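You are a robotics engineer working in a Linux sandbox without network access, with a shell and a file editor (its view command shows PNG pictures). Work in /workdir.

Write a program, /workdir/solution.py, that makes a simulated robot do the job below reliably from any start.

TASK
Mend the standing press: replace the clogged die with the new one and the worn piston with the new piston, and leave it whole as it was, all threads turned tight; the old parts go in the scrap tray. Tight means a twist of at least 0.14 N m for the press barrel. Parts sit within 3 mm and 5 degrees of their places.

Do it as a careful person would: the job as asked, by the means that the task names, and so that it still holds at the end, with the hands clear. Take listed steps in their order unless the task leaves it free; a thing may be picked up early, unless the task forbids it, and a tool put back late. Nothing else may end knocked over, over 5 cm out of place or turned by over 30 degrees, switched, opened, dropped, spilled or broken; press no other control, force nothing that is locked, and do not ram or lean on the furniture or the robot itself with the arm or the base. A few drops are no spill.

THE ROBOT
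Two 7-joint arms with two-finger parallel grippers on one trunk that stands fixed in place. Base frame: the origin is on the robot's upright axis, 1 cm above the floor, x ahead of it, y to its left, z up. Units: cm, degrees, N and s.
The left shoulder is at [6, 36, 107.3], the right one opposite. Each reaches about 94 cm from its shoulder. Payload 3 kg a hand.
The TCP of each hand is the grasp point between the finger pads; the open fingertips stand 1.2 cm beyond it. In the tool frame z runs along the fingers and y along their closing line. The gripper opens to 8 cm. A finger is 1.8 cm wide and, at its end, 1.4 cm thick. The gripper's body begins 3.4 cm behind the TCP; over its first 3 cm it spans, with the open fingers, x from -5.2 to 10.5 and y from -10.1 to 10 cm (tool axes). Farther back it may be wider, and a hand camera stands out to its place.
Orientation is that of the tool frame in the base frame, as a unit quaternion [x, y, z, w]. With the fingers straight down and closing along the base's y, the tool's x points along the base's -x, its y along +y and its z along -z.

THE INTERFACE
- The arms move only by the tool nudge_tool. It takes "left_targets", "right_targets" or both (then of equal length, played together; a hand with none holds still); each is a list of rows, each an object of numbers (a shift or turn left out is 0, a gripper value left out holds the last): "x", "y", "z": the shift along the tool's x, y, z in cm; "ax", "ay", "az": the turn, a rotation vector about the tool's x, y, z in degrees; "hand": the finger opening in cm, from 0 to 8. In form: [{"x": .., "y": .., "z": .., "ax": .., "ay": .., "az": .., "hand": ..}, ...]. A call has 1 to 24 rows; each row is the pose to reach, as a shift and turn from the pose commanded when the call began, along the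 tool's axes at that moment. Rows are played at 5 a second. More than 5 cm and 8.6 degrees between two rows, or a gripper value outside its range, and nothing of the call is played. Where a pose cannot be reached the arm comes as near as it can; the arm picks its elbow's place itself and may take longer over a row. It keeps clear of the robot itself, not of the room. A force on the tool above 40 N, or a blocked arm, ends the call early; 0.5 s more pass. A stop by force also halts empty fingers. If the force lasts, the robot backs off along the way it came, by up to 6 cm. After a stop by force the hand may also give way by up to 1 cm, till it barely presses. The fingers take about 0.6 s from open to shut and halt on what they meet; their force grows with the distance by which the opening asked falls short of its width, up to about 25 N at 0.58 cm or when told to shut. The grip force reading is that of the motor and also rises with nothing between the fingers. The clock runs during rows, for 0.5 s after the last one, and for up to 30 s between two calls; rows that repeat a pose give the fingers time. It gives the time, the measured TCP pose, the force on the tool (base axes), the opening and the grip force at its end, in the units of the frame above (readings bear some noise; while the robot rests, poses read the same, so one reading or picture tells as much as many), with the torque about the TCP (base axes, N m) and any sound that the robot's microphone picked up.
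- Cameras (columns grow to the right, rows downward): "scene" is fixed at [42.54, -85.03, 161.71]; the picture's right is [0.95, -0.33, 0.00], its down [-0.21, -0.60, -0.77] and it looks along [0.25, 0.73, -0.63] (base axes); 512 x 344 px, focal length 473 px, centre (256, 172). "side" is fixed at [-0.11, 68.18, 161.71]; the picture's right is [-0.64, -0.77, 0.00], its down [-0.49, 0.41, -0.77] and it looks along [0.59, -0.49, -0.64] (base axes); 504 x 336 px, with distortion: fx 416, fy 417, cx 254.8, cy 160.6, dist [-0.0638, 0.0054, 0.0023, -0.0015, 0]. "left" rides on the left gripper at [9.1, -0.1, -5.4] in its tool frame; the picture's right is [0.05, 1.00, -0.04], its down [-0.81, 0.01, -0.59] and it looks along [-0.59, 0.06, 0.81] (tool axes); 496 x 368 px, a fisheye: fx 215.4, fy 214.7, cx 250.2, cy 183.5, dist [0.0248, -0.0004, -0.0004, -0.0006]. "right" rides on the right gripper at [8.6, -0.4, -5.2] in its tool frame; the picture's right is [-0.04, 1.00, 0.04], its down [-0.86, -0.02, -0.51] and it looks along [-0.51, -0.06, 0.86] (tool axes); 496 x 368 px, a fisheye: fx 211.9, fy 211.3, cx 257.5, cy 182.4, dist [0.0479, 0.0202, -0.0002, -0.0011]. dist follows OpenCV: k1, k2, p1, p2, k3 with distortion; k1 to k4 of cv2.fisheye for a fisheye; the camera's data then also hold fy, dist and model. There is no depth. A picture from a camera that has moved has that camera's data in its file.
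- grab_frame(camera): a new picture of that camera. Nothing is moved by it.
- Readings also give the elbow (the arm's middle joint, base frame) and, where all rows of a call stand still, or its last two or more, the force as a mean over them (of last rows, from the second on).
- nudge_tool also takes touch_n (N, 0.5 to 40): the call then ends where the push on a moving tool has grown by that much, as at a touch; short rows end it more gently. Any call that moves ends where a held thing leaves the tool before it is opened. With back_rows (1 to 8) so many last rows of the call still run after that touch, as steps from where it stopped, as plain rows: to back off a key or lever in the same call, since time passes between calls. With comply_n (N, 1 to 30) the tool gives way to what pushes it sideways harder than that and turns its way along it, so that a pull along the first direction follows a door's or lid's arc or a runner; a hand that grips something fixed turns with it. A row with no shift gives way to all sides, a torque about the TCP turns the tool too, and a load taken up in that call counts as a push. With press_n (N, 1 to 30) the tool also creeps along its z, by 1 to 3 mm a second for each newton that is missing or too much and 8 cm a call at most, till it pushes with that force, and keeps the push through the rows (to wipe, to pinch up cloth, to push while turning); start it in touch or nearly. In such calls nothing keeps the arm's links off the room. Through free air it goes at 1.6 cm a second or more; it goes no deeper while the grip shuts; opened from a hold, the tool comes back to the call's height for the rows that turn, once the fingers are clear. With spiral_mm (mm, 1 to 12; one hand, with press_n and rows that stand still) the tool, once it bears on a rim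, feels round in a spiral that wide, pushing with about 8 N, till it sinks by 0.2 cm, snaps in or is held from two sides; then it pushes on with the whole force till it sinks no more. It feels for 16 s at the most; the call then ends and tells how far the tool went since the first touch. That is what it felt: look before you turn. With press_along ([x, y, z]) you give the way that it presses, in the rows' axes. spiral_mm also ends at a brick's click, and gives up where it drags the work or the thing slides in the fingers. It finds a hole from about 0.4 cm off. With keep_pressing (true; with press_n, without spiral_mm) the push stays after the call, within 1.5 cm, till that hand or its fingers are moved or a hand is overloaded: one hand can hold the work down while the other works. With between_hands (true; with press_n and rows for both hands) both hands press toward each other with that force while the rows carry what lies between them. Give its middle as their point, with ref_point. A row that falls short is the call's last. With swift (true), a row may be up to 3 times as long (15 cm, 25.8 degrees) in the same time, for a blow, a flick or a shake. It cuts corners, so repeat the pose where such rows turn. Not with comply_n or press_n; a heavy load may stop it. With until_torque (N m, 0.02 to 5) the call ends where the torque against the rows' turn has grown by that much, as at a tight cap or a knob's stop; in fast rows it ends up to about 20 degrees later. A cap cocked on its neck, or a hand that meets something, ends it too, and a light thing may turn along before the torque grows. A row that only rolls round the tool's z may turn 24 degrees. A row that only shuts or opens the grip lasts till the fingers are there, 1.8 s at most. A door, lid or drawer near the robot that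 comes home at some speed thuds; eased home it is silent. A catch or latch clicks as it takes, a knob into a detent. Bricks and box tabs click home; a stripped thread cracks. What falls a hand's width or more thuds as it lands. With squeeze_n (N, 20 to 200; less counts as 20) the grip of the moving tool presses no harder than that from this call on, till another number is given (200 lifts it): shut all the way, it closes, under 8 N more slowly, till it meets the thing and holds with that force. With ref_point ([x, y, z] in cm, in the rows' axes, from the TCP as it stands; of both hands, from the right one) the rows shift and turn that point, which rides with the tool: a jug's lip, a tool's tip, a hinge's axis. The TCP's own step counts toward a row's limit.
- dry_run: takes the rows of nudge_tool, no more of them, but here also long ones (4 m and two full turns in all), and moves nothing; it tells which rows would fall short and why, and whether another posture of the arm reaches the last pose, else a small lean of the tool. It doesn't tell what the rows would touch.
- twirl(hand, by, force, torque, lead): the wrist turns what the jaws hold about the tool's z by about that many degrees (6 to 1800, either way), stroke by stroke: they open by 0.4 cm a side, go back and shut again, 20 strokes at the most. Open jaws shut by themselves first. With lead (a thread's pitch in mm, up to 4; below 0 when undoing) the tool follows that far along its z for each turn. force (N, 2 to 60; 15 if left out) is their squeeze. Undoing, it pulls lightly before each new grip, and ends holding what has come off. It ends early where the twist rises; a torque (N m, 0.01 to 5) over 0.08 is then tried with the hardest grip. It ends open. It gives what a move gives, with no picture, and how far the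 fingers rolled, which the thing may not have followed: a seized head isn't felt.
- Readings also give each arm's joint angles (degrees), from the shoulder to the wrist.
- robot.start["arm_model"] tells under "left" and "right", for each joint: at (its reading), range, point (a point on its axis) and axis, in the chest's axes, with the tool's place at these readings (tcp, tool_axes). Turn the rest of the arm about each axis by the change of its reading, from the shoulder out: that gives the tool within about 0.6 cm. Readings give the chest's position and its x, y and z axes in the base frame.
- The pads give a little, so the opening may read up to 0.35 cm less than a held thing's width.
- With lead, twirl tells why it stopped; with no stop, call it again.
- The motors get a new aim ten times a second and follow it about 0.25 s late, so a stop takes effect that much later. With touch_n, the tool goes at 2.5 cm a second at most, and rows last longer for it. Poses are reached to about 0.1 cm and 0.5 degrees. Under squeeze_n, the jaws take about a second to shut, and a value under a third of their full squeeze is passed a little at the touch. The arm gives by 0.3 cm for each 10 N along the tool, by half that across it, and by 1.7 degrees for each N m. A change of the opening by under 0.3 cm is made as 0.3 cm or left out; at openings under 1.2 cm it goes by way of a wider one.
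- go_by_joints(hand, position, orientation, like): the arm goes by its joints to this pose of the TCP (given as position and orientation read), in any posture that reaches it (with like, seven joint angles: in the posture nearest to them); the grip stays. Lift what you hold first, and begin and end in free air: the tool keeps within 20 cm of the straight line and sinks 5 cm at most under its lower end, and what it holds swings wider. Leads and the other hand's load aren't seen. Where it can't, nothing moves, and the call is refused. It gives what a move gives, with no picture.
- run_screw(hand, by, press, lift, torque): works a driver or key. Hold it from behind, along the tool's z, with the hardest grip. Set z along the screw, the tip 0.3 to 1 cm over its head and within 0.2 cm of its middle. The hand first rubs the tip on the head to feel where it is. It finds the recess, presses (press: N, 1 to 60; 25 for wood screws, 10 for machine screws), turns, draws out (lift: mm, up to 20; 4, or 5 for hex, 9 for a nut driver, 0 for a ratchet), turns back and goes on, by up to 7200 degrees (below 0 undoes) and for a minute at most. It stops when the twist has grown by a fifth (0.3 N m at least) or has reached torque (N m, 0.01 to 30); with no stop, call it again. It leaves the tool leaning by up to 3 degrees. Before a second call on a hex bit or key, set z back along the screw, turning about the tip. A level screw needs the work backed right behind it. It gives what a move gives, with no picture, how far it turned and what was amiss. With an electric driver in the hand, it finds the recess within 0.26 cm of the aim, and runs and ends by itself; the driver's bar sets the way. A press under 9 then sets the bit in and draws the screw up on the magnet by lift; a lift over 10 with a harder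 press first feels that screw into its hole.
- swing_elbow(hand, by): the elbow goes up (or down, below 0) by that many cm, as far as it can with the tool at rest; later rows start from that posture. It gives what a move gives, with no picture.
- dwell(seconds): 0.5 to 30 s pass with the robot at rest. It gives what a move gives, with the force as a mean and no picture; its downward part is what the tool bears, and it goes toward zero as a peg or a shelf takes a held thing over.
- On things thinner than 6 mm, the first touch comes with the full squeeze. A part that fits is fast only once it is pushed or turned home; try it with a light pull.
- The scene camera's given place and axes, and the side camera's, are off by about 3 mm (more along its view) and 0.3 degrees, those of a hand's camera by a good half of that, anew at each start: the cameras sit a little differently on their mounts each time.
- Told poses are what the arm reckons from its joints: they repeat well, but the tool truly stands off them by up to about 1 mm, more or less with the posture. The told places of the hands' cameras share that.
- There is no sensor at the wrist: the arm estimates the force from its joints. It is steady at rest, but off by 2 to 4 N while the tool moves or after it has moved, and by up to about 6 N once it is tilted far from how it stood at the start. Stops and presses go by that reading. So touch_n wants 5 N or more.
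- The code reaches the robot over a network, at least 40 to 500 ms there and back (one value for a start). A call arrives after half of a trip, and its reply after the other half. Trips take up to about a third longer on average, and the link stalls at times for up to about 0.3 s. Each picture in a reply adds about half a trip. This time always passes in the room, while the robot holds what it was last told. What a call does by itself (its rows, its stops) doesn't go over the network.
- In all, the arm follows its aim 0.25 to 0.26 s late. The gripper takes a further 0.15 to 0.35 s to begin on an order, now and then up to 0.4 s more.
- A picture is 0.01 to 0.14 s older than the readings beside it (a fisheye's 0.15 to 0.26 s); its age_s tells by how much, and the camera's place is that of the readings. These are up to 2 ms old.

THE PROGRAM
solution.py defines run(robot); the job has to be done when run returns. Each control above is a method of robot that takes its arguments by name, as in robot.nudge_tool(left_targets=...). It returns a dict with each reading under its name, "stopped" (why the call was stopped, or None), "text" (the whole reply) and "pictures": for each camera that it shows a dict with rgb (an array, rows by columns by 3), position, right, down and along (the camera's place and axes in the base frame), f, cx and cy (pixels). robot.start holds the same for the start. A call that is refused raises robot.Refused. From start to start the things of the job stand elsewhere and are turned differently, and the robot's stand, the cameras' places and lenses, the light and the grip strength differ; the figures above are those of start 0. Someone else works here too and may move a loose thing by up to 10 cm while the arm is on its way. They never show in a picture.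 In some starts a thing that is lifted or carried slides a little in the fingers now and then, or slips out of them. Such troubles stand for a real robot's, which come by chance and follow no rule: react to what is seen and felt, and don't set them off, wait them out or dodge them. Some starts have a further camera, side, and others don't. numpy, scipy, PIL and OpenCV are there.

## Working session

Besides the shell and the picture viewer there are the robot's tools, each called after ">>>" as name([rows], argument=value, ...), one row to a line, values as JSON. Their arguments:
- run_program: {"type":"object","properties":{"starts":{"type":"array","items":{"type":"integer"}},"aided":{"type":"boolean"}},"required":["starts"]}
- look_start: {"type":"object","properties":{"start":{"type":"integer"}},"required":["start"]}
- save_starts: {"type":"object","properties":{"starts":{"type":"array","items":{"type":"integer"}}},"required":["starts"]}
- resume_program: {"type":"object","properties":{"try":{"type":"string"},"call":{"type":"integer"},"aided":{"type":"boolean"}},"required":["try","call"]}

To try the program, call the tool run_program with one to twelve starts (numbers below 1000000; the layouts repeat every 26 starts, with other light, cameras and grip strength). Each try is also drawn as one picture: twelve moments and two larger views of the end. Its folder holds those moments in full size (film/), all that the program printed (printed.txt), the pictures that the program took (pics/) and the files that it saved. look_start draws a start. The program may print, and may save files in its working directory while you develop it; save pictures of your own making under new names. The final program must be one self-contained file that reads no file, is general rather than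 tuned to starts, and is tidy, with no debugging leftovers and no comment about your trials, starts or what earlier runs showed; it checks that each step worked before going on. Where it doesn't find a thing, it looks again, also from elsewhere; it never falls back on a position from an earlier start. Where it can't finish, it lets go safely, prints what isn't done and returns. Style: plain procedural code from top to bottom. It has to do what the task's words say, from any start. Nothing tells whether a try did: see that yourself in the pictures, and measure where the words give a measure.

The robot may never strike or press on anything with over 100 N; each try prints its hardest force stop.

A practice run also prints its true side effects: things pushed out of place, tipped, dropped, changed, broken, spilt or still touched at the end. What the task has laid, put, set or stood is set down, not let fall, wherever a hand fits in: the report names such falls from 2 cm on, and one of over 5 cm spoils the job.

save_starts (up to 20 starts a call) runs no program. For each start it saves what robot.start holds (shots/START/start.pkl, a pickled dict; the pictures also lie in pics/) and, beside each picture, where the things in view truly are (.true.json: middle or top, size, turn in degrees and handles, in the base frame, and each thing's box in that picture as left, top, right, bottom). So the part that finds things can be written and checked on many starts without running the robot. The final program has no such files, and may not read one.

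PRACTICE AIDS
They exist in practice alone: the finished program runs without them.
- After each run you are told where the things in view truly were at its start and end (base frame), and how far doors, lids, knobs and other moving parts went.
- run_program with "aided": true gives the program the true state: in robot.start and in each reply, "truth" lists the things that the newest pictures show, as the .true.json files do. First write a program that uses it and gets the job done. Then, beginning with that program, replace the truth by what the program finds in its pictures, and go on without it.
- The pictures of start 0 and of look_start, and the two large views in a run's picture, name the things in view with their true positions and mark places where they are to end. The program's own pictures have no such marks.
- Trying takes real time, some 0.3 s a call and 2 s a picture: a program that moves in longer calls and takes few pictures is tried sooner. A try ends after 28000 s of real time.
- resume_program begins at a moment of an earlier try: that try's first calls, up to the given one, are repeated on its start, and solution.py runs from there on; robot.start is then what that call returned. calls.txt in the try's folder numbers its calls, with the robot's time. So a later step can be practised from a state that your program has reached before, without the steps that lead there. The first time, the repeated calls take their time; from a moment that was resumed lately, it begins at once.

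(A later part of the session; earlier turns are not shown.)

```bash
cd /workdir && wc -l src/*.py && cat src/a_motion.py src/b_vision.py
```

```text
  151 src/a_motion.py
  195 src/b_vision.py
   94 src/c_fit.py
  351 src/d_find.py
  304 src/e_plan.py
  232 src/f_watch.py
  500 src/g_job.py
 1827 total
"""Mend the standing press: a new die and a new piston go in, the old ones go in the scrap tray.

Lengths are in cm and angles in degrees. Every thing is a few boxes and cylinders whose edges are
fitted to the hand cameras' pictures; every fit of one part in another is checked by touch.
"""
import itertools
from types import SimpleNamespace

import cv2
import numpy as np
from scipy import ndimage
from scipy.spatial.transform import Rotation

UP = np.array([0.0, 0.0, 1.0])
SHOULDER = {"left": np.array([6.0, 36.0, 107.3]), "right": np.array([6.0, -36.0, 107.3])}
SIDE = {"left": 1.0, "right": -1.0}
FINGERTIP = 1.22
HARDEST = 200

cell = SimpleNamespace()


class Stuck(Exception):
    """A step of the job cannot be done."""


class Mishap(Exception):
    """One try at a step went wrong."""


# ---------------------------------------------------------------- geometry

def unit(v):
    return v / (np.linalg.norm(v, axis=-1, keepdims=True) + 1e-12)


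def length(v):
    return np.linalg.norm(v, axis=-1)


def wrap(angle, low=-180.0):
    return (angle - low) % 360.0 + low


def turn(vector):
    return Rotation.from_rotvec(np.array(vector, float), degrees=True).as_matrix()


def turn_vector(axes):
    return Rotation.from_matrix(axes).as_rotvec(degrees=True)


def swing(a, b):
    """The rotation vector that takes direction a to direction b the short way."""
    normal = np.cross(a, b)
    return unit(normal) * np.degrees(np.arctan2(length(normal), a @ b))


def heading(yaw):
    return np.array([np.cos(np.radians(yaw)), np.sin(np.radians(yaw)), 0.0])


def bearing(v):
    return np.degrees(np.arctan2(v[..., 1], v[..., 0]))


def at_height(point, z):
    return np.array([point[0], point[1], z])


def facing(yaw, lean=(0.0, 0.0, 0.0)):
    """Tool axes with the fingers down and the camera looking along yaw, then tipped by lean."""
    return turn(lean) @ turn(UP * yaw) @ np.diag([-1.0, 1.0, -1.0])


def yaw_and_lean(hand, point, axes):
    """The inverse of facing, with the yaw counted within the wrist's range."""
    lean = swing(-UP, axes[:, 2])
    outward = bearing(point - SHOULDER[hand])
    yaw = bearing(-(turn(-lean) @ axes)[:, 0])
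    return outward + SIDE[hand] * wrap(SIDE[hand] * (yaw - outward), -225.0), lean


# ---------------------------------------------------------------- arm motion

def tool(hand):
    """The measured place and axes of a hand's TCP."""
    axes = Rotation.from_quat(cell.reading[hand + "_orientation"]).as_matrix()
    return np.array(cell.reading[hand + "_position"], float), axes


def opening(hand):
    return cell.reading[hand + "_gripper_width"]


def play(hand, poses, width=None, **options):
    """Play base-frame poses as one call and keep track of the commanded pose. Gives the stop."""
    start, start_axes = cell.aim[hand]
    rows = []
    for point, axes in poses:
        numbers = np.r_[(point - start) @ start_axes, turn_vector(start_axes.T @ axes)]
        rows.append(dict(zip(("x", "y", "z", "ax", "ay", "az"), numbers.round(4).tolist())))
        if width is not None:
            rows[-1]["hand"] = float(width)
    cell.reading = cell.robot.nudge_tool(**{hand + "_targets": rows}, **options)
    point, axes = tool(hand)
    miss, twist = poses[-1][0] - point, turn_vector(poses[-1][1] @ axes.T)
    if cell.reading["stopped"] or length(miss) > 0.25 or length(twist) > 1.2:
        cell.aim[hand] = point, axes
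    else:
        cell.aim[hand] = point + 0.5 * miss, turn(0.5 * twist) @ axes
    return cell.reading["stopped"]


def line(hand, start, end, step, spin=7.0):
    """Poses from one pose to another, turning the way the wrist can."""
    yaw_a, lean_a = yaw_and_lean(hand, *start)
    yaw_b, lean_b = yaw_and_lean(hand, *end)
    angle = np.hypot(yaw_b - yaw_a, 1.3 * length(lean_b - lean_a))
    count = int(max(1, np.ceil(length(end[0] - start[0]) / step), np.ceil(angle / spin)))
    return [(start[0] + t * (end[0] - start[0]),
             facing(yaw_a + t * (yaw_b - yaw_a), lean_a + t * (lean_b - lean_a)))
            for t in np.arange(1, count + 1) / count]


def move(hand, point, axes=None, step=3.0, **options):
    """Go straight to a pose. Gives None on arrival, else why the tool stopped."""
    axes = cell.aim[hand][1] if axes is None else axes
    while True:
        poses = line(hand, cell.aim[hand], (point, axes), step)
        stop = play(hand, poses[:24], **options)
        if not stop and length(tool(hand)[0] - poses[:24][-1][0]) > 1.0:
            stop = "the arm fell short"
        if stop or len(poses) <= 24:
            return stop


def settle(hand, point, axes, within=0.035):
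    """Trim the pose until the readings agree with it."""
    for _ in range(4):
        here, here_axes = tool(hand)
        if length((here - point) * [1, 1, 0.5]) < within and length(turn_vector(axes @ here_axes.T)) < 7 * within:
            return
        play(hand, [(point, axes)])


def grip(hand, width, squeeze=HARDEST):
    """Drive the fingers to an opening and give the opening that they reach."""
    cell.reading = cell.robot.nudge_tool(**{hand + "_targets": [{"hand": float(width)}] * 2}, squeeze_n=squeeze)
    return opening(hand)


# ---------------------------------------------------------------- shapes of the things

def box(x, y, z):
    spans = np.array([s if np.ndim(s) else (-s, s) for s in (x, y, z)], float)
    return "box", spans.mean(1), (spans[:, 1] - spans[:, 0]) / 2


def cylinder(radius, z, x=0.0, kind="cylinder"):
    return kind, np.array([x, 0.0, sum(z) / 2]), np.array([radius, radius, (z[1] - z[0]) / 2])


def hole(radius, z, x=0.0):
    return cylinder(radius, (z, z), x, "hole")


# Proportions of a press whose bar is 27 long; the true size is measured.
ROD_X, ROD_TOP, NECK_TOP = 11.5, 15.4, 5.45
SHAPES = {
    "stand": [box(13.5, 3.0, (3.0, 4.6)), box((-13, -10), 4.5, (0, 3.0)),
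              box((10, 13), 4.5, (0, 3.0)), cylinder(1.84, (4.6, NECK_TOP)),
              cylinder(0.39, (4.6, ROD_TOP), -ROD_X), cylinder(0.39, (4.6, ROD_TOP), ROD_X)],
    "bar": [box(13.5, 1.5, 0.7), *(hole(0.49, z, x) for z in (-0.7, 0.7) for x in (-ROD_X, ROD_X))],
    "barrel": [cylinder(2.22, (-3.4, -1.2)), cylinder(1.53, (-1.2, 3.4)), hole(1.3, 3.4)],
    "piston": [cylinder(1.19, (-3.5, 2.15)), cylinder(1.5, (2.15, 3.5))],
    "die": [cylinder(1.5, (-0.7, 0.7))],
    "block": [box(7.0, 4.0, (0, 1.2)), cylinder(1.88, (1.2, 2.8), 3.5), hole(1.27, 2.8, 3.5)],
}
BEVEL = {"die": 0.045, "barrel": 0.02}


def thing(shape, point, axes=np.eye(3)):
    return dict(solids=SHAPES[shape], shape=shape, point=np.array(point, float), axes=axes, scale=cell.scale)


def to_base(item, points):
    return item["point"] + (np.asarray(points) * item["scale"]) @ item["axes"].T


def to_own(item, points):
    return (points - item["point"]) @ item["axes"] / item["scale"]


def hand_solids(width):
    """The fingers and the front of the gripper's body, in tool axes."""
    solids = [box(2.2, 10.1, (-10.0, -3.4))]
    for side in (-1, 1):
        for inner, outer, z in ((0.0, 1.45, (0.0, FINGERTIP)), (0.0, 2.3, (-1.5, 0.0)), (0.3, 3.2, (-3.4, -1.5))):
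            solids.append(box(1.0, sorted((side * (width / 2 + inner), side * (width / 2 + outer))), z))
    return solids


def screened(item, eye, points, skin=0.03):
    """Which points have a solid of the item between them and the eye."""
    start = to_own(item, eye)
    rays = to_own(item, points) - start + 1e-9
    found = np.zeros(len(points), bool)
    for kind, middle, half in item["solids"]:
        if kind == "hole":
            continue
        origin, half = start - middle, half - skin - BEVEL.get(item["shape"], 0.0)
        planes = np.stack([(-half - origin) / rays, (half - origin) / rays])
        enter, leave = planes.min(0), planes.max(0)
        if kind == "cylinder":
            square = (rays[:, :2] ** 2).sum(1)
            nearest = -(rays[:, :2] @ origin[:2]) / square
            chord = np.sqrt(np.maximum(nearest ** 2 - (origin[:2] @ origin[:2] - half[0] ** 2) / square, 0))
            enter[:, 0], leave[:, 0] = nearest - chord, nearest + chord
        found |= np.maximum(enter.max(1), 0) < np.minimum(leave.min(1), 1)
    return found


def outline(item, eye, spacing):
    """Points and directions along the item's edges as seen from the eye, in its own axes."""
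    eye = to_own(item, eye)
    points, directions, segments = [], [], []
    for kind, middle, half in item["solids"]:
        if kind == "box":
            for k in range(3):
                for signs in ((0, 1, 1), (0, 1, -1), (0, -1, 1), (0, -1, -1)):
                    segments.append((middle + half * np.roll(signs, k), half * np.eye(3)[k]))
            continue
        angles = np.linspace(0, 2 * np.pi, max(10, int(12 * half[0] / spacing)), endpoint=False)
        ring = np.stack([np.cos(angles), np.sin(angles), 0 * angles], 1)
        bevel = BEVEL.get(item["shape"], 0.0) * (kind == "cylinder")
        for end in {bevel - half[2], half[2] - bevel}:
            points.append(middle + (half[0] - bevel) * ring + end * UP)
            directions.append(np.cross(UP, ring))
        spread = np.degrees(np.arccos(min(1.0, half[0] / length((eye - middle)[:2]))))
        if kind == "cylinder" and spread > 20:
            for side in (-1, 1):
                segments.append((middle + half[0] * heading(bearing(eye - middle) + side * spread), half * UP))
    for middle, half in segments:
        count = max(2, int(2 * length(half) / spacing))
        points.append(middle + np.outer((np.arange(count) + 0.5) / count * 2 - 1, half))
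        directions.append(np.tile(unit(half), (count, 1)))
    return np.vstack(points), np.vstack(directions)


# ---------------------------------------------------------------- pictures

def camera(view):
    """The place and axes of a view's camera, with the correction found for its bracket."""
    trim = cell.trim[view["hand"]]
    return view["eye"] + view["tool"][1] @ trim[:3], view["axes"] @ turn(trim[3:])


def project(view, points):
    eye, axes = camera(view)
    local = (points - eye) @ axes
    off_axis = length(local[..., :2]) + 1e-9
    angle = np.minimum(np.arctan2(off_axis, local[..., 2]), 1.5)
    bent = angle * np.polyval(np.r_[view["dist"][::-1], 1.0], angle ** 2)
    return local[..., :2] * (bent / off_axis)[..., None] * view["focal"] + view["centre"]


def sample(image, pixels):
    flat = pixels.reshape(-1, 2).astype(np.float32)
    grid = np.resize(flat, (len(flat) // 1000 + 1, 1000, 2))
    values = cv2.remap(image, grid, None, cv2.INTER_LINEAR).reshape((-1,) + image.shape[2:])
    return values[:len(flat)].reshape(pixels.shape[:-1] + image.shape[2:])


def ramp(values, zero, one):
    return np.clip((values - zero) / (one - zero), 0, 1)


def covered(view, item):
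    """The pixels that an item covers."""
    mask = np.zeros(view["rgb"].shape[:2], np.uint8)
    for kind, middle, half in item["solids"]:
        # The lens bends long boxes, so they are drawn piece by piece.
        way = np.eye(3)[half.argmax()]
        count = int(np.ceil(half.max() / 2)) if kind == "box" else 1
        piece = half * (1 - way + way / count)
        for k in range(1 - count, count, 2):
            solid = kind, middle + k * way * piece, piece
            pixels = project(view, to_base(item, outline(dict(item, solids=[solid]), view["eye"], 0.4)[0]))
            cv2.fillConvexPoly(mask, cv2.convexHull(pixels.round().astype(np.int32)), 1)
    return mask > 0


def make_view(hand, picture):
    """A hand camera's picture with its geometry. The white gripper in it tells the colour cast."""
    point, axes = tool(hand)
    view = dict(hand=hand, tool=(point, axes), eye=np.array(picture["position"], float),
                axes=np.stack([picture[k] for k in ("right", "down", "along")], 1), dist=np.array(picture["dist"]),
                focal=np.array([picture["f"], picture["fy"]]), centre=np.array([picture["cx"], picture["cy"]]),
                rgb=picture["rgb"].astype(np.float32))
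    rows, columns = np.indices(view["rgb"].shape[:2])
    lens = np.hypot(columns - picture["cx"], rows - picture["cy"]) < 0.48 * rows.shape[1]
    gripper = dict(point=point, axes=axes, scale=1.0, solids=hand_solids(opening(hand)))
    view["clear"] = ndimage.binary_erosion(lens & ~covered(view, gripper), iterations=3).astype(np.float32)
    body = lens & covered(view, dict(gripper, solids=[box(1.2, 6.0, (-7.0, -3.9))]))
    logs = np.log(cv2.GaussianBlur(view["rgb"], (0, 0), 0.8) + 4)
    view.update(red=logs[..., 0] - logs[..., 1], blue=logs[..., 2] - logs[..., 1], light=logs.mean(2))
    if body.any() and len(cell.casts[hand]) < 10:
        cell.casts[hand].append([np.median(view["red"][body]), np.median(view["blue"][body])])
    return view


def look(hand):
    """A fresh view, taken once the lagging camera has caught up with the arm."""
    cell.reading = cell.robot.dwell(seconds=0.5)
    return make_view(hand, cell.robot.grab_frame(camera=hand)["pictures"][hand])


def colour_map(view, colour):
    """How well each pixel has one of the colours of the job's things (0 to 1)."""
    cast = np.mean(cell.casts[view["hand"]], 0).tolist()
    red, blue, light = view["red"] - cast[0], view["blue"] - cast[1], view["light"]
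    glare = ramp(light, 5.33, 5.43)
    warm, purple = red - blue, red + blue
    table = ramp(warm, -0.17, -0.3) * ramp(blue, -0.2, -0.08) * (1 - glare)
    if colour == "table":
        return table
    if colour == "wood":
        return ramp(red, 0.12, 0.22) * ramp(blue, -0.65, -0.45)
    if colour == "red":
        return ramp(red, 0.2, 0.3) * ramp(purple, 0.08, 0.22)
    if colour == "tan":
        return ramp(warm, 0.02, 0.12) * ramp(red, 0.3, 0.2) * ramp(blue, -0.45, -0.3)
    if colour == "pink":
        return ramp(purple, 0.08, 0.2) * ramp(blue, -0.06, 0.03) * ramp(red, 0.0, 0.1)
    light = light - np.average(light, weights=table * view["clear"] + 1e-6)
    if colour == "brass":
        brass = ramp(purple, -0.15, -0.35) * ramp(red, -0.3, -0.15)
        return np.maximum(brass, glare * ndimage.maximum_filter(brass, 25))
    if colour == "white":
        return ramp(warm, -0.28, -0.18) * ramp(warm + 0.2 * np.minimum(light, 0.3), 0.24, 0.14) \
            * ramp(np.abs(purple), 0.22, 0.12) * ramp(light, -0.8, -0.4)
    # Tarnished brass, with pale plugs in its holes.
    light = ndimage.grey_opening(light, 5)
    return ramp(warm - 0.1 * light, 0.0, 0.12) * ramp(red, 0.32, 0.22) * ramp(np.abs(purple + 0.22), 0.38, 0.24) \
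        * ramp(light, 0.35, 0.12)
```

```bash
cd /workdir && cat src/c_fit.py src/d_find.py
```

```text
# ---------------------------------------------------------------- fitting shapes to edges

OPPONENT = np.array([[0.4, 0.9, 0.45], [0.4, -0.9, 0.45], [0.2, 0.0, -0.9]], np.float32)


def seen_edges(view, items, others, spacing):
    """The items' edge points that a view shows: owner, own place, pixel and normal in the picture."""
    eye = camera(view)[0]
    outlines = [outline(item, eye, spacing) for item in items]
    owner = np.concatenate([np.full(len(points), k) for k, (points, _) in enumerate(outlines)])
    points = np.vstack([to_base(item, points) for item, (points, _) in zip(items, outlines)])
    ahead = np.vstack([to_base(item, points + 0.01 * ways) for item, (points, ways) in zip(items, outlines)])
    pixels = project(view, points)
    normals = unit(project(view, ahead) - pixels)[:, ::-1] * [1, -1]
    keep = sample(view["clear"], pixels) > 0.9
    for item in [*items, *others]:
        keep[keep] = ~screened(item, eye, points[keep])
    return owner[keep], np.vstack([points for points, _ in outlines])[keep], pixels[keep], normals[keep]


def nearest_edges(view, pixels, normals, reach):
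    """How far along each normal the picture's best edge lies, and how distinct it is (0 to 1)."""
    steps = np.arange(-reach - 2, reach + 2.1, 0.5)
    grid = pixels[:, None] + steps[:, None] * normals[:, None]
    along = (normals[:, ::-1] * [1, -1])[:, None]
    colours = sum(sample(view["rgb"], grid + k * along) for k in (-1, 0, 1)) @ OPPONENT / 3
    slope = length(ndimage.gaussian_filter1d(colours, 1.5, axis=1, order=1, mode="nearest"))
    slope *= 2 / (colours[..., 0].mean(1, keepdims=True) + 40)
    peaks = (slope >= np.roll(slope, 1, 1)) & (slope >= np.roll(slope, -1, 1)) & (np.abs(steps) <= reach)
    best = (np.sqrt(slope) * peaks * np.exp(-0.7 * (steps / reach) ** 2)).argmax(1)
    before, top, after = (slope[np.arange(len(best)), best + k] for k in (-1, 0, 1))
    offsets = steps[best] + np.clip(0.25 * (after - before) / (2 * top - before - after + 1e-9), -0.25, 0.25)
    return offsets, ramp(top, 0.02, 0.09) * peaks.any(1)


def crowded(pixels, normals):
    """Which edge points run so close beside another edge that blur merges the two."""
    gaps = pixels[None] - pixels[:, None]
    across = np.abs((gaps * normals[:, None]).sum(2))
    return ((across > 0.6) & (across < 3.5) & (length(gaps) < 5) & (np.abs(normals @ normals.T) > 0.97)).any(1)


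def fit(build, spread, views, others=(), reaches=(5, 3, 2, 2), spacing=0.3, trim_spread=()):
    """Adjust the numbers of build(numbers), a list of items, till their edges lie on the pictures'.

    spread says how far each number may be expected to lie from zero. With trim_spread the place of
    the camera on its bracket is corrected too. Gives the items and the share of edges that match.
    """
    count, hand = len(spread), views[0]["hand"]
    spread, trim = np.r_[spread, trim_spread], cell.trim[hand]
    numbers, share = np.zeros(len(spread)), 0.0

    def adopt(trial):
        if trim_spread:
            cell.trim[hand] = trim + trial[count:]
        return build(trial[:count])

    def misses(trial):
        items, rows = adopt(trial), []
        for view, owner, own, targets, normals, _ in matches:
            points = np.vstack([to_base(item, own[owner == k]) for k, item in enumerate(items)])
            rows.append(((project(view, points) - targets) * normals).sum(1))
        return np.concatenate(rows)

    for reach in reaches:
        matches = []
        for view in views:
            owner, own, pixels, normals = seen_edges(view, adopt(numbers), others, spacing)
            if len(owner) > 3:
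                offsets, weights = nearest_edges(view, pixels, normals, reach)
                weights = np.stack([weights, np.where(crowded(pixels, normals), 0.15, 1.0)], 1)
                matches.append((view, owner, own, pixels + offsets[:, None] * normals, normals, weights))
        if not matches:
            return adopt(numbers), 0.0
        distinct, alone = np.vstack([match[-1] for match in matches]).T
        errors = misses(numbers)
        slopes = np.stack([(misses(numbers + 1e-3 * step) - errors) / 1e-3 for step in np.diag(spread)], 1)
        change = np.zeros(len(spread))
        for _ in range(4):
            weights = distinct * alone / (1 + ((errors + slopes @ change) / (0.25 * reach)) ** 2) ** 2
            change = -np.linalg.solve(slopes.T @ (slopes * weights[:, None]) + np.eye(len(spread)),
                                      slopes.T @ (weights * errors) + numbers / spread)
        numbers += change * spread
        share = np.average(np.sqrt(distinct) * np.exp(-(errors + slopes @ change) ** 2 / 2), weights=alone)
    return adopt(numbers), share


def shifted(items, shift, rotation=(0.0, 0.0, 0.0), growth=0.0):
    """The items moved, turned and scaled as one body about the first one's origin."""
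    pivot, axes = items[0]["point"], turn(rotation)
    return [dict(item, point=pivot + shift + axes @ (item["point"] - pivot) * (1 + growth),
                 axes=axes @ item["axes"], scale=item["scale"] * (1 + growth)) for item in items]


# ---------------------------------------------------------------- finding things

PARTS = {"bar": ("bar", "red"), "barrel": ("barrel", "brass"), "block": ("block", "tan"),
         "stand": ("stand", "wood"),
         "worn piston": ("piston", "pink"), "new piston": ("piston", "white"),
         "clogged die": ("die", "tarnish"), "new die": ("die", "brass")}
SCRAP = ("worn piston", "clogged die")
GROUNDED = ("block", "stand")
# The press from the bottom up: the height of each part's middle, and how far above that it first meets its mate's rim.
SEAT_HEIGHT = {"die": 5.75, "barrel": 8.05, "piston": 9.95, "bar": 14.15}
RIM = {"die": 0.4, "barrel": 0.8, "piston": 5.0, "bar": 1.95}
MAP_CORNER, MAP_STEP, MAP_SIZE = np.array([30.0, -70.0]), 0.5, (180, 310)


def map_points(z):
    """The middles of the cells of the map of the work place, at one height."""
    return np.dstack([np.dstack(np.indices(MAP_SIZE)) * MAP_STEP + MAP_CORNER, np.full(MAP_SIZE, z)])


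def map_value(grid, points, *layer):
    cells = np.clip(np.round((points[..., :2] - MAP_CORNER) / MAP_STEP), 0, np.subtract(MAP_SIZE, 1)).astype(int)
    return grid[(*layer, cells[..., 0], cells[..., 1])]


def seen_at(views, images, points, others=(), doubt=0.3):
    """The mean of per-view images at points in the room, over the views that show each point."""
    total, count = np.zeros(points.shape[:-1]), np.full(points.shape[:-1], doubt)
    for view, image in zip(views, images):
        pixels = project(view, points)
        shown = sample(view["clear"], pixels) > 0.5
        for item in others:
            shown[shown] = ~screened(item, camera(view)[0], points[shown], -0.15)
        total += shown * sample(image, pixels)
        count += shown
    return total / count


def seat(name, stand=None):
    """A part as it sits in the whole press."""
    stand, shape = stand or cell.things["stand"], PARTS[name][0]
    return dict(stand, solids=SHAPES[shape], shape=shape, point=to_base(stand, UP * SEAT_HEIGHT[shape]))


def whole_press(stand):
    return [stand, seat("bar", stand), seat("barrel", stand), seat("worn piston", stand)]


def strongest(scores, count, apart):
    """The indices of the highest peaks of an array."""
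    peaks = np.argwhere((scores == ndimage.maximum_filter(scores, apart)) & (scores > 0))
    return [tuple(peak) for peak in peaks[np.argsort(-scores[tuple(peaks.T)])[:count]]]


def find_press(views):
    """The whole press, from its bar and bench as two wooden strips one above the other."""
    woods = [colour_map(view, "wood") for view in views]
    tables, yaws = np.arange(66.0, 83.0, 2.0), np.arange(0, 180, 6)
    layers = [seen_at(views, woods, map_points(z)) for z in np.arange(tables[0] + 4, tables[-1] + 15, 2.0)]
    offsets = (np.dstack([*np.indices((71, 71)), np.full((71, 71), 35)]) - 35) * MAP_STEP
    scores = np.zeros((len(tables), len(yaws)) + MAP_SIZE, np.float32)
    for k, yaw in enumerate(yaws):
        along, across = np.abs(offsets @ heading(yaw)), np.abs(offsets @ heading(yaw + 90))
        kernels = []
        for half in (3.0, 1.5):
            inside = (along < 13) & (across < half)
            around = (along < 16.5) & (across < half + 3) & ~inside
            kernels.append(inside / inside.sum() - 0.8 * around / around.sum())
        for j in range(len(tables)):
            scores[j, k] = np.minimum(cv2.filter2D(layers[j], -1, kernels[0]), cv2.filter2D(layers[j + 5], -1, kernels[1]))
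    fits = []
    for j, k, row, column in strongest(scores, 5, (1, 5, 9, 9)):
        guess = whole_press(thing("stand", map_points(tables[j])[row, column], turn(UP * yaws[k])))
        fits.append(fit(lambda n: shifted(guess, n[:3], UP * n[3], n[4]), [2, 2, 2, 5, 0.04], views,
                        reaches=(9, 7, 5, 4, 3, 2), spacing=0.8))
    items, share = max(fits, key=lambda found: found[1], default=(None, 0))
    return items[0] if share > 0.4 else None


def edge_points(item, spacing):
    """Points in the room along all edges of an item."""
    return to_base(item, outline(item, to_base(item, [50.0, 0.0, 0.0]), spacing)[0])


def end_of(item, side):
    """The middle of a part's top (side 1) or foot (side -1)."""
    return to_base(item, side * UP * max(side * middle[2] + half[2] for _, middle, half in item["solids"]))


def lowest(item):
    return edge_points(item, 0.4)[:, 2].min()


def attitudes(shape):
    """The ways in which a loose thing of this shape may lie."""
    if shape in ("bar", "stand", "block"):
        return [turn(UP * yaw) for yaw in (range(0, 360, 15) if shape == "block" else range(0, 180, 6))]
    tips, step = ((0, 35, 90), 60) if shape == "die" else ((0, 90, 180), 20)
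    return [turn(UP * yaw) @ turn([0, tip, 0]) for tip in tips for yaw in range(0, 360 if tip % 180 else 1, step)]


def leanings(item):
    """The ways in which a part may be propped up or tipped, about a plain guess at it."""
    if item["shape"] == "bar":
        angles = (-5, 0, 5), range(-30, 31, 10), (0, 45, 90, 135)
    elif 1 < tilt(item) < 179:
        angles = (-20, -10, 0, 10, 20), range(-48, 49, 12), (0,)
    else:
        angles = range(0, 360, 30), (12, 24, 36, 48), (0,)
    return [turn(UP * yaw) @ item["axes"] @ turn([0, pitch, 0]) @ turn([tip, 0, 0])
            for yaw, pitch, tip in itertools.product(*angles)]


def tilt(item):
    return length(swing(UP, item["axes"][:, 2]))


def on_edge(item):
    return item["shape"] == "bar" and abs(item["axes"][2, 1]) > abs(item["axes"][2, 2])


def rest(name, item, match, views):
    """Prefer a pose in which the part stands flat on something, if the pictures bear it out."""
    axis = item["axes"][:, 2] * (-1 if item["shape"] == "die" and tilt(item) > 90 else 1)
    if name == "bar":
        item = dict(item, axes=item["axes"] @ turn([180 * (item["axes"][2, 1:].sum() < 0), 0, 0]))
        level = turn(UP * bearing(item["axes"][:, 0])) @ turn([90 * on_edge(item), 0, 0])
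    else:
        item = dict(item, axes=turn(UP * bearing(axis)) @ turn([0, length(swing(UP, axis)), 0]))
        level = turn([0, 0 if axis[2] > 0 else 180, 0])
    choices = [(item, match - 0.05)]
    if level[:, 2] @ item["axes"][:, 2] > 0.7:
        flat = dict(item, axes=level)
        under = at_height(item["point"], lowest(flat))[None]
        floors = [cell.table] + [to_base(other, solid[1] + solid[2] * UP)[2] for other in other_things(name)
                                 for solid in other["solids"] if distance(dict(other, solids=[solid]), under) < 1.5]
        for floor in floors:
            if abs(floor - lowest(flat)) < 1.5:
                guess = dict(flat, point=flat["point"] + UP * (floor - lowest(flat)))
                choices.append(judge(name, guess, views, [0.5, 0.5, 1e-4, 1e-4, 1e-4, 3]))
    return max(choices, key=lambda pair: pair[1])


def overlap(item, places, views, colours):
    """How well the item's silhouette, put at each of the places, covers its colour and no more."""
    shared, joint = np.zeros(len(places)), np.full(len(places), 0.1)
    for view, colour in zip(views, colours):
        inside = covered(view, item)
        if inside.sum() < 20:
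            continue
        band = int(2 + 0.2 * np.sqrt(inside.sum()))
        around = cv2.dilate(inside.astype(np.uint8), np.ones((2 * band + 1,) * 2)) > inside
        left, top, width, height = cv2.boundingRect((inside | around).astype(np.uint8))
        window = np.s_[top:top + height, left:left + width]
        corners = project(view, places) - project(view, item["point"]) + [left, top]
        low = np.floor(np.clip(corners.min(0), -200, 500))
        size = tuple((np.clip(corners.max(0) - low, 0, 500) + [width + 2, height + 2]).astype(int).tolist())
        known, mine = (cv2.warpAffine(image, np.c_[np.eye(2), -low], size) for image in colour)
        hit, due, spill = (sample(cv2.matchTemplate(image, mask[window].astype(np.float32), cv2.TM_CCORR), corners - low)
                           for image, mask in ((mine, inside), (known, inside), (mine, around)))
        shared += hit / inside.sum()
        joint += (due + spill) / inside.sum()
    return shared / joint


def colour_evidence(name, views, point):
    """For each view, the pixels that can tell of a part near the point, and those with its colour."""
    evidence = []
    for view in views:
        known = view["clear"].copy()
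        eye = camera(view)[0]
        across = turn(swing(UP, unit(point - eye)))[:, :2].T
        disc = point + np.mgrid[-6:6.1:0.25, -6:6.1:0.25].reshape(2, -1).T @ across
        blocked = np.zeros(len(disc), bool)
        for item in other_things(name):
            blocked |= screened(item, eye, disc + 2.0 * unit(eye - disc))
        for pixel in project(view, disc[blocked]).round().astype(int).tolist():
            cv2.circle(known, pixel, int(1 + 45 / length(point - eye)), 0, -1)
        evidence.append((known, known * colour_map(view, PARTS[name][1]).astype(np.float32)))
    return evidence


def other_things(*names):
    """All things but the named ones, where the stand includes what is mounted on it."""
    names = (*names, *cell.mounted) if "stand" in names else names
    return [item for name, item in cell.things.items() if name not in names]


def marks_match(bar, views):
    """How well the bar's ends and holes match: only they tell where it lies along its length."""
    marks = dict(bar, solids=[box((x, x), 1.5, 0.7) for x in (-13.5, 13.5)] + bar["solids"][1:])
    return fit(lambda n: shifted([marks], n), [0.05] * 3, views, [bar, *other_things("bar")], (3, 2), 0.15)[1]


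def judge(name, item, views, spread, reaches=(5, 3, 2)):
    """Refine a guess at a part's pose. Gives the part and how well it matches (0 to 1)."""
    (item,), share = fit(lambda n: shifted([item], n[:3], n[3:]), spread, views, other_things(name), reaches)
    if name == "bar":
        share *= ramp(marks_match(item, views), 0.1, 0.7)
    sunk = item["shape"] == "piston" and distance(cell.things["barrel"], end_of(item, -1)) < 0
    shown = dict(item, solids=item["solids"][1:]) if sunk else item
    cover = overlap(shown, item["point"][None], views, colour_evidence(name, views, item["point"]))[0]
    return item, np.sqrt(max(0.0, share * cover))


def guess_poses(name, views, point, span, ways):
    """The three poses round a point, as (cover, item), in which a thing's silhouette covers its colour best."""
    shape, evidence, guesses = PARTS[name][0], colour_evidence(name, views, point), []
    steps = np.mgrid[-span:span + 0.1:0.33, -span:span + 0.1:0.33, -3:3.1:0.33].reshape(3, -1).T
    for axes in ways:
        item = thing(shape, point, axes)
        if name in GROUNDED or lowest(item) < cell.table:
            item["point"][2] += cell.table - lowest(item)
        gaps = lowest(item) + steps[:, 2] - cell.table
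        places = item["point"] + steps[(gaps > -0.2) & (gaps < (0.2 if name in GROUNDED else 9))]
        covers = overlap(item, places, views, evidence)
        guesses.append((covers.max(), dict(item, point=places[covers.argmax()])))
    return sorted(guesses, key=lambda guess: -guess[0])[:3]


def search_press(name, views):
    """The poses, with their matches, of a part that may have dropped into its seat or onto the rim over it."""
    shape = PARTS[name][0]
    if len(set(cell.mounted) - {name}) != list(SEAT_HEIGHT).index(shape):
        return []
    pitches, freedom, reaches = (range(-6, 7, 3), 3, (9, 7, 5, 3, 2)) if name == "bar" else ((0,), 1e-4, (5, 3, 2))
    return [judge(name, shifted([seat(name)], z * UP, pitch * seat(name)["axes"][:, 1])[0], views,
                  [0.2] * 3 + [freedom] * 3, reaches) for z in np.arange(0, RIM[shape] + 0.5, 0.5) for pitch in pitches]


def locate(name, views, near, radius):
    """Search views from several places for a loose part, however it lies. Gives it and its match."""
    (shape, colour), grounded = PARTS[name], name in GROUNDED
    heights = {"block": [0.6], "stand": [4.0]}.get(shape, np.arange(0.7, 9.0))
    cells = np.stack([map_points(cell.table + z) for z in heights])
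    inside = (length((cells - near)[..., :2]) < radius) & cell.in_reach
    rivals = [item for item in other_things(name, *cell.lost) if item["shape"] in ("die", "piston", "barrel") and not grounded]
    for rival in rivals:
        inside[inside] = distance(rival, cells[inside]) > 0.8
    scores = np.zeros(inside.shape)
    scores[inside] = seen_at(views, [colour_map(view, colour) for view in views], cells[inside], other_things(name), 0.6)
    blur = 4.0 if grounded else 1.5
    scores = ndimage.gaussian_filter(scores, (0.5, blur, blur)) - 0.8 * ndimage.gaussian_filter(scores, (0, 4 * blur, 4 * blur))
    span, guesses = {"bar": 12.0, "stand": 12.0, "block": 5.0}.get(shape, 2.5), []
    for peak in strongest(scores - 0.1, 5, (7, 9, 9)):
        guesses += guess_poses(name, views, cells[peak], span, attitudes(shape))
    if guesses and not grounded:
        _, plain = max(guesses, key=lambda guess: guess[0])
        guesses += guess_poses(name, views, plain["point"], min(span, 4.0), leanings(plain))
    spread = [1, 1, 1e-4, 1e-4, 1e-4, 10] if grounded else [1, 1, 1, 10, 10, 10]
    reaches = (9, 7, 5, 3, 2) if grounded or shape == "bar" else (5, 3, 2)
    guesses = [item for cover, item in guesses if cover > 0.7 * max(best for best, _ in guesses)]
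    if shape == "bar":
        fits = [fit(lambda n: shifted([item], n[:3], n[3:]), spread, views, other_things(name), reaches) for item in guesses]
        guesses = [max((shifted([bar], x * bar["axes"][:, 0])[0] for x in np.arange(-8, 8, 0.25)),
                       key=lambda item: marks_match(item, views))
                   for (bar,), _ in sorted(fits, key=lambda found: -found[1])[:3]]
    found = [judge(name, item, views, spread, reaches) for item in guesses]
    if shape == "block":
        found += [judge(name, shifted([item], 0, UP * 180)[0], views, spread) for item, _ in found]
    if not grounded:
        found = [rest(name, item, match, views) for item, match in found if not embedded(item, rivals)]
        found = [(item, match * (0.75 if embedded(item, other_things(name, *cell.lost)) else 1)) for item, match in found]
        found += search_press(name, views)
    return max(found, key=lambda pair: pair[1], default=(None, 0.0))


def distance(item, points):
    """The signed distance of points from the item's solids."""
    own, gaps = to_own(item, points), [np.full(points.shape[:-1], 99.0)]
    for kind, middle, half in item["solids"]:
        if kind != "hole":
            over = np.abs(own - middle) - half
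            if kind == "cylinder":
                over = np.stack([length((own - middle)[..., :2]) - half[0], over[..., 2]], -1)
            gaps.append(length(np.maximum(over, 0)) + np.minimum(over.max(-1), 0))
    return np.min(gaps, 0) * item["scale"]


def embedded(item, others):
    return any(distance(other, item["point"]) < 0.3 for other in others)


def dark_walls(view):
    return colour_map(view, "table") * ramp(cv2.morphologyEx(view["light"], cv2.MORPH_BLACKHAT, np.ones((35, 35))), 0.05, 0.45)


def find_tray(views):
    """The scrap tray, from its four dark walls round a floor of the table's colour, or None."""
    rim = 2.9
    cells = map_points(cell.table + 0.75 * rim)
    tables = [colour_map(view, "table") for view in views]
    dark = ndimage.maximum_filter(seen_at(views, map(dark_walls, views), cells, other_things("tray")), 2)
    floor = ramp(ndimage.uniform_filter(seen_at(views, tables, cells, other_things("tray"), 0.01), 20), 0.4, 0.65)
    halves, best = np.arange(10, 19), (0.13, None)
    for yaw in range(0, 90, 3):
        sides = []
        for way in (heading(yaw)[:2], heading(yaw + 90)[:2]):
            offsets = np.dstack(np.indices((25, 25))) - 12
            across, along = np.abs(offsets @ way), np.abs(offsets @ [way[1], -way[0]])
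            core, flank = ramp(across, 1.2, 0.2) * (along < 9), ramp(np.abs(across - 4), 1.5, 0.5) * (along < 9)
            lines = cv2.filter2D(dark, -1, core / core.sum() - 0.7 * flank / flank.sum())
            sides.append(np.array([np.minimum(*(cv2.warpAffine(lines, np.c_[np.eye(2), k * way[::-1]], MAP_SIZE[::-1])
                                                for k in (-half, half))) for half in halves]))
        first, second = (side.max(0) for side in sides)
        scores = floor * (np.minimum(first, second) + (first + second) / 2) / 2
        peak = np.unravel_index(scores.argmax(), MAP_SIZE)
        if scores[peak] > best[0]:
            x, y = (halves[side[:, peak[0], peak[1]].argmax()] * MAP_STEP for side in sides)
            solids = [box(x, y, (0, 0.5))] + [box((k * x - 0.5, k * x + 0.5), y, (0, rim)) for k in (-1, 1)] \
                + [box(x, (k * y - 0.5, k * y + 0.5), (0, rim)) for k in (-1, 1)]
            best = scores[peak], dict(solids=solids, shape="tray", point=at_height(cells[peak], cell.table),
                                      axes=turn(UP * yaw), scale=1.0)
    return best[1]


def map_clutter(views):
    """Chart the bare table, and how high the things that the job doesn't name may stand on it."""
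    tables, plain = [], []
    for view in views:
        tables.append(ndimage.minimum_filter(colour_map(view, "table"), 3))
        detail = np.abs(cv2.GaussianBlur(view["light"], (0, 0), 0.7) - cv2.GaussianBlur(view["light"], (0, 0), 2.5))
        plain.append(tables[-1] * ramp(ndimage.maximum_filter(detail, 3), 0.07, 0.035))
    cells = map_points(cell.table)
    known = np.zeros(MAP_SIZE, bool)
    for item in cell.things.values():
        for z in (0.5, 2.0, 4.0, 6.5):
            known |= distance(item, cells + z * UP) < 1.2
    marked = (seen_at(views, plain, cells, other_things()) < 0.55) & ~known
    cell.bare = ~ndimage.binary_opening(ndimage.binary_closing(marked, iterations=2) | marked, np.ones((4, 4)))
    patches, _ = ndimage.label(ndimage.binary_opening(cell.bare, iterations=2))
    main = np.argwhere(patches == map_value(patches, cell.things["stand"]["point"]))[:, ::-1]
    hull = cv2.convexHull(main.astype(np.int32))
    top = cv2.fillConvexPoly(np.zeros(MAP_SIZE, np.uint8), hull, 1) > 0
    cell.bare &= top
    cell.top = np.maximum.accumulate(top, 0)
    # Behind the table's front edge, a place counts as filled up to where some view shows the table through it.
    columns = np.flatnonzero(top.any(0))
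    rows = top.argmax(0)[columns]
    slope = np.median(rows[30:] - rows[:-30]) / 30
    front = slope * np.arange(MAP_SIZE[1]) + np.median(rows - slope * columns)
    hidden = (np.arange(MAP_SIZE[0])[:, None] > front + 4) & ~cell.bare
    heights = 2.2 * hidden
    for z in range(2, 28):
        hidden[hidden] = seen_at(views, tables, cells[hidden] + z * UP) < 0.05
        heights[hidden] = z + 1
    cell.clutter = np.array([cv2.dilate(heights, cv2.getStructuringElement(cv2.MORPH_ELLIPSE, (4 * radius + 1,) * 2))
                             for radius in range(7)])
    reach = np.min([length((cells - shoulder)[..., :2]) for shoulder in SHOULDER.values()], 0)
    cell.in_reach = cell.top & (reach < 93) & (ndimage.minimum_filter(heights, 5) < 14)
```

```bash
cd /workdir && cat src/f_watch.py
```

```text
# ---------------------------------------------------------------- getting about and keeping watch

def fly(hand, point, axes):
    """Go up, across and down to a pose, clear of all that is known."""
    start, start_axes = cell.aim[hand]
    z = cruise_height(hand, (start, start_axes), (point, axes), opening(hand))
    legs = (at_height(start, max(z, start[2])), start_axes), (at_height(point, max(z, point[2])), axes), (point, axes)
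    for leg in legs:
        if length(leg[0] - cell.aim[hand][0]) > 0.2 or not np.allclose(leg[1], cell.aim[hand][1], atol=0.02):
            stop = move(hand, *leg)
            if stop and (cell.reading["stopped"] or leg is legs[-1]):
                raise Mishap(f"the {hand} hand stopped on its way ({stop})")


def park(hand):
    point = np.array([44.0, 44.0 * SIDE[hand], 106.0])
    if length(tool(hand)[0] - point) > 2:
        fly(hand, point, facing(0))


def travel(hand, point, axes):
    """Take a hand to a pose, with the other one out of its way."""
    park("right" if hand == "left" else "left")
    fly(hand, point, axes)


def rise(hand, by):
    return move(hand, cell.aim[hand][0] + UP * by, step=0.7)


def lower(hand, point, axes, beyond=0.5):
    """Come down on a pose till something is touched. Gives how far above the pose that was."""
    if tool(hand)[0][2] < point[2] + 0.8 or not move(hand, point + 0.45 * UP, axes, step=0.22, touch_n=7):
        move(hand, point - beyond * UP, axes, step=0.08, touch_n=6)
    return tool(hand)[0][2] - point[2]


def feel(hand, point):
    """Touch a top with the shut fingers. Gives how far above the point it lies."""
    pose = point + UP * FINGERTIP, facing(bearing(cell.things["stand"]["axes"][:, 0]) - 45)
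    travel(hand, pose[0] + 2.5 * UP, pose[1])
    grip(hand, 0)
    height = lower(hand, *pose, beyond=1.5)
    if height > 0.35:
        rise(hand, 0.5)
        height += lower(hand, pose[0] + height * UP, pose[1])
    rise(hand, 2.5)
    return height


def look_from(hand, point, roll):
    """A view with the fingers down at a point, or as near to it as the arm reaches."""
    outward = at_height(point - SHOULDER[hand], 0)
    travel(hand, point - unit(outward) * max(0, length(outward) - 75), facing(bearing(outward) + SIDE[hand] * roll))
    return look(hand)


def press_parts():
    return [cell.things[name] for name in ("stand", *cell.mounted)]


def place_press(stand):
    cell.things["stand"], cell.table, cell.scale = stand, stand["point"][2], stand["scale"]
    cell.things.update({name: seat(name) for name in cell.mounted})


def refit_press(views):
    """Follow small shifts and turns of the press. Tells whether the views show it about where it was."""
    items, share = press_parts(), 0.0
    across = [(0, y, yaw) for yaw in sorted(range(-21, 22, 3), key=abs) for y in (0, -0.6, 0.6)]
    # Most edges run along the press and match even when it has slid that way, so that way is always searched.
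    along = [(x, 0, 0) for x in np.arange(-2, 2.1, 0.4)]
    for trials, enough in ((across, 0.65), (along, 1.0)):
        for parts in [shifted(items, items[0]["axes"] @ [x, y, 0], UP * yaw) for x, y, yaw in trials]:
            found = fit(lambda n: shifted(parts, [n[0], n[1], 0], UP * n[2]), [0.4, 0.4, 2], views,
                        other_things("stand"), (8, 5, 3, 2, 2), 0.4)
            items, share = max((items, share), found, key=lambda pair: pair[1])
            if share > enough:
                break
    if share > 0.55:
        place_press(items[0])
    return share > 0.55


def refit(name, views):
    """Follow small shifts of a loose thing. Tells whether the views show it about where it was."""
    item = cell.things[name]
    if name == "tray":
        walls = to_base(item, [middle + t * half * (half == half.max()) + half * UP / 2
                               for _, middle, half in item["solids"][1:] for t in np.linspace(-0.7, 0.7, 9)])
        shown, dark = (seen_at(views, images, walls, other_things(name), 0.01).sum() for images in (
            [view["clear"] for view in views], [ndimage.maximum_filter(dark_walls(view), 15) for view in views]))
        return dark > 0.35 * shown - 1
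    item, match = judge(name, item, views, [0.5, 0.5, 1e-4, 1e-4, 1e-4, 4], (8, 5, 3, 2))
    if match > 0.42:
        cell.things[name] = item
    return match > 0.42


def shows(view, name):
    """Whether a view ought to show most of a thing, from near by."""
    item = cell.things[name]
    points = to_base(item, outline(item, view["eye"], 1.0)[0])
    return length(item["point"] - view["tool"][0]) < 20 and \
        seen_at([view], [view["clear"]], points, other_things(name), 0.01).mean() > 0.7


def review(view, *targets):
    """Check in a view that the targets and the things round them are still in their places."""
    targets = ["stand" if name in cell.mounted else name for name in targets]
    for name in list(cell.things):
        if name not in (*cell.mounted, carried(view["hand"])) and (name in targets or shows(view, name)):
            before = dict(cell.things)
            if not (refit_press([view]) if name == "stand" else refit(name, [view])):
                cell.lost.append(name)
            if name not in targets:
                cell.things = before
    if cell.lost:
        raise Mishap("not seen in place: " + ", ".join(cell.lost))


def views_round(target, count, height):
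    """Views of a point from several sides."""
    hand = cell.held["hand"] if cell.held else nearer_hand(target + [0, 8, 0])
    if not cell.held and opening(hand) < 7:
        grip(hand, 8)
    views = []
    for pose in outlooks(hand, target, count, height):
        travel(hand, *pose)
        views.append(look(hand))
    return views


def record(name, item):
    """Take a thing's new place for true."""
    if name in cell.mounted and length(item["point"] - seat(name)["point"]) > 1:
        cell.mounted.remove(name)
    cell.things[name] = item
    place_press(cell.things["stand"])


def study(name, guess):
    """Find a thing's pose from close by a guess at it. Tells whether it is there."""
    before = dict(cell.things), list(cell.mounted)
    record(name, guess)
    views = views_round(guess["point"], 3, 24 if name == "stand" else np.clip(guess["point"][2] - cell.table + 9, 13, 26))
    item, match = locate(name, views, guess["point"], 14 if name in ("bar", "stand") else 6)
    if name not in GROUNDED:
        item, match = max((item, match), rest(name, *judge(name, guess, views, [1, 1, 1, 10, 10, 10]), views),
                          key=lambda pair: pair[1])
    cell.things, cell.mounted = before
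    if match < {"bar": 0.66, "stand": 0.4}.get(name, 0.52):
        return False
    record(name, item)
    return name != "stand" or refit_press(views)


def seek(name):
    """Look for a thing round its last place, then over the rest of the table."""
    stand = cell.things["stand"]
    last = cell.things.get(name, stand)["point"]
    for target in [last] + [to_base(stand, [x, -8, 0]) for x in (22, -22, 0, 42, -42)]:
        views = views_round(at_height(target, cell.table), 3, 26 if "stand" in cell.lost else 20)
        if name == "tray":
            tray = find_tray(views)
            if tray:
                return record(name, tray)
        else:
            item, match = locate(name, views, target, 26)
            if match > 0.35 and study(name, item):
                return
    if name != "block":
        raise Stuck(f"the {name} is nowhere to be seen")
    cell.things.pop(name, None)


def first_sight():
    """Find the press roughly, from high above the table. Gives the views."""
    views = [make_view(hand, cell.reading["pictures"][hand]) for hand in SIDE if cell.reading is cell.robot.start]
    for x, y, yaw in ((62, 20, 0), (70, 30, 60), (66, 20, -30)):
        for hand in sorted(SIDE, key=lambda hand: SIDE[hand] * tool(hand)[0][1]):
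            move(hand, np.array([x, 4 + SIDE[hand] * y, 110.0]), facing(-SIDE[hand] * yaw))
            views.append(look(hand))
        stand = find_press(views)
        if stand:
            place_press(stand)
            return views
    raise Stuck("the press is nowhere to be seen")


def measure_press(views):
    """Fit the whole press's place, height and size, and the last view's camera. Gives the match."""
    parts = press_parts()
    items, share = fit(lambda n: shifted(parts, n[:3], UP * n[3], n[4]), [1.5, 1.5, 1.5, 4, 0.04], views[::-1],
                       reaches=(10, 7, 5, 3, 2, 2), spacing=0.6, trim_spread=[0.2, 0.2, 0.001, 0.1, 0.1, 0.1])
    place_press(items[0])
    return share


def survey():
    """Find the press, the tray and the spares, chart the table, and true up both hand cameras."""
    views = first_sight()
    for spot, roll in (([0, 0, 28], 0), *(([0, 0, 22], roll) for roll in (90, 0, -90, -180)),
                       *(([22, -8, 22], roll) for roll in (-90, 0, 90))):
        views.append(look_from("left", to_base(cell.things["stand"], spot), roll))
        share = measure_press(views)
    if share < 0.55:
        raise Mishap("the press doesn't show clearly")
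    stand, over, beside = cell.things["stand"], views[-8:-3], views[-3:]
    height = feel("left", to_base(cell.things["bar"], 0.7 * UP))
    if abs(height) > 1.2:
        raise Mishap("the bar isn't felt where it is seen")
    cell.trim["left"] = cell.trim["left"] - height * np.eye(6)[2]
    place_press(shifted(press_parts(), height * UP)[0])

    across = [look_from("right", to_base(stand, [x, -4, z]), roll)
              for x, z, roll in ((-22, 26, 0), (-22, 26, -90), (-6, 23, -150), (-6, 23, -30), (-6, 23, 90))]
    fit(lambda n: press_parts(), [], across, reaches=(7, 5, 3, 2, 2), spacing=0.6, trim_spread=[0.2] * 6)
    tray = find_tray(across[:2] + over[:2])
    if tray:
        cell.things["tray"] = tray
    map_clutter(over + beside + across)
    for name in ("block", "new piston", "new die", "block"):
        item, match = locate(name, beside + over[-2:], stand["point"], 45)
        if match > 0.4:
            cell.things[name] = item
    map_clutter(over + beside + across)
    for name in ("tray", "new piston", "new die"):
        if name not in cell.things or name != "tray" and not study(name, cell.things[name]):
            seek(name)
```

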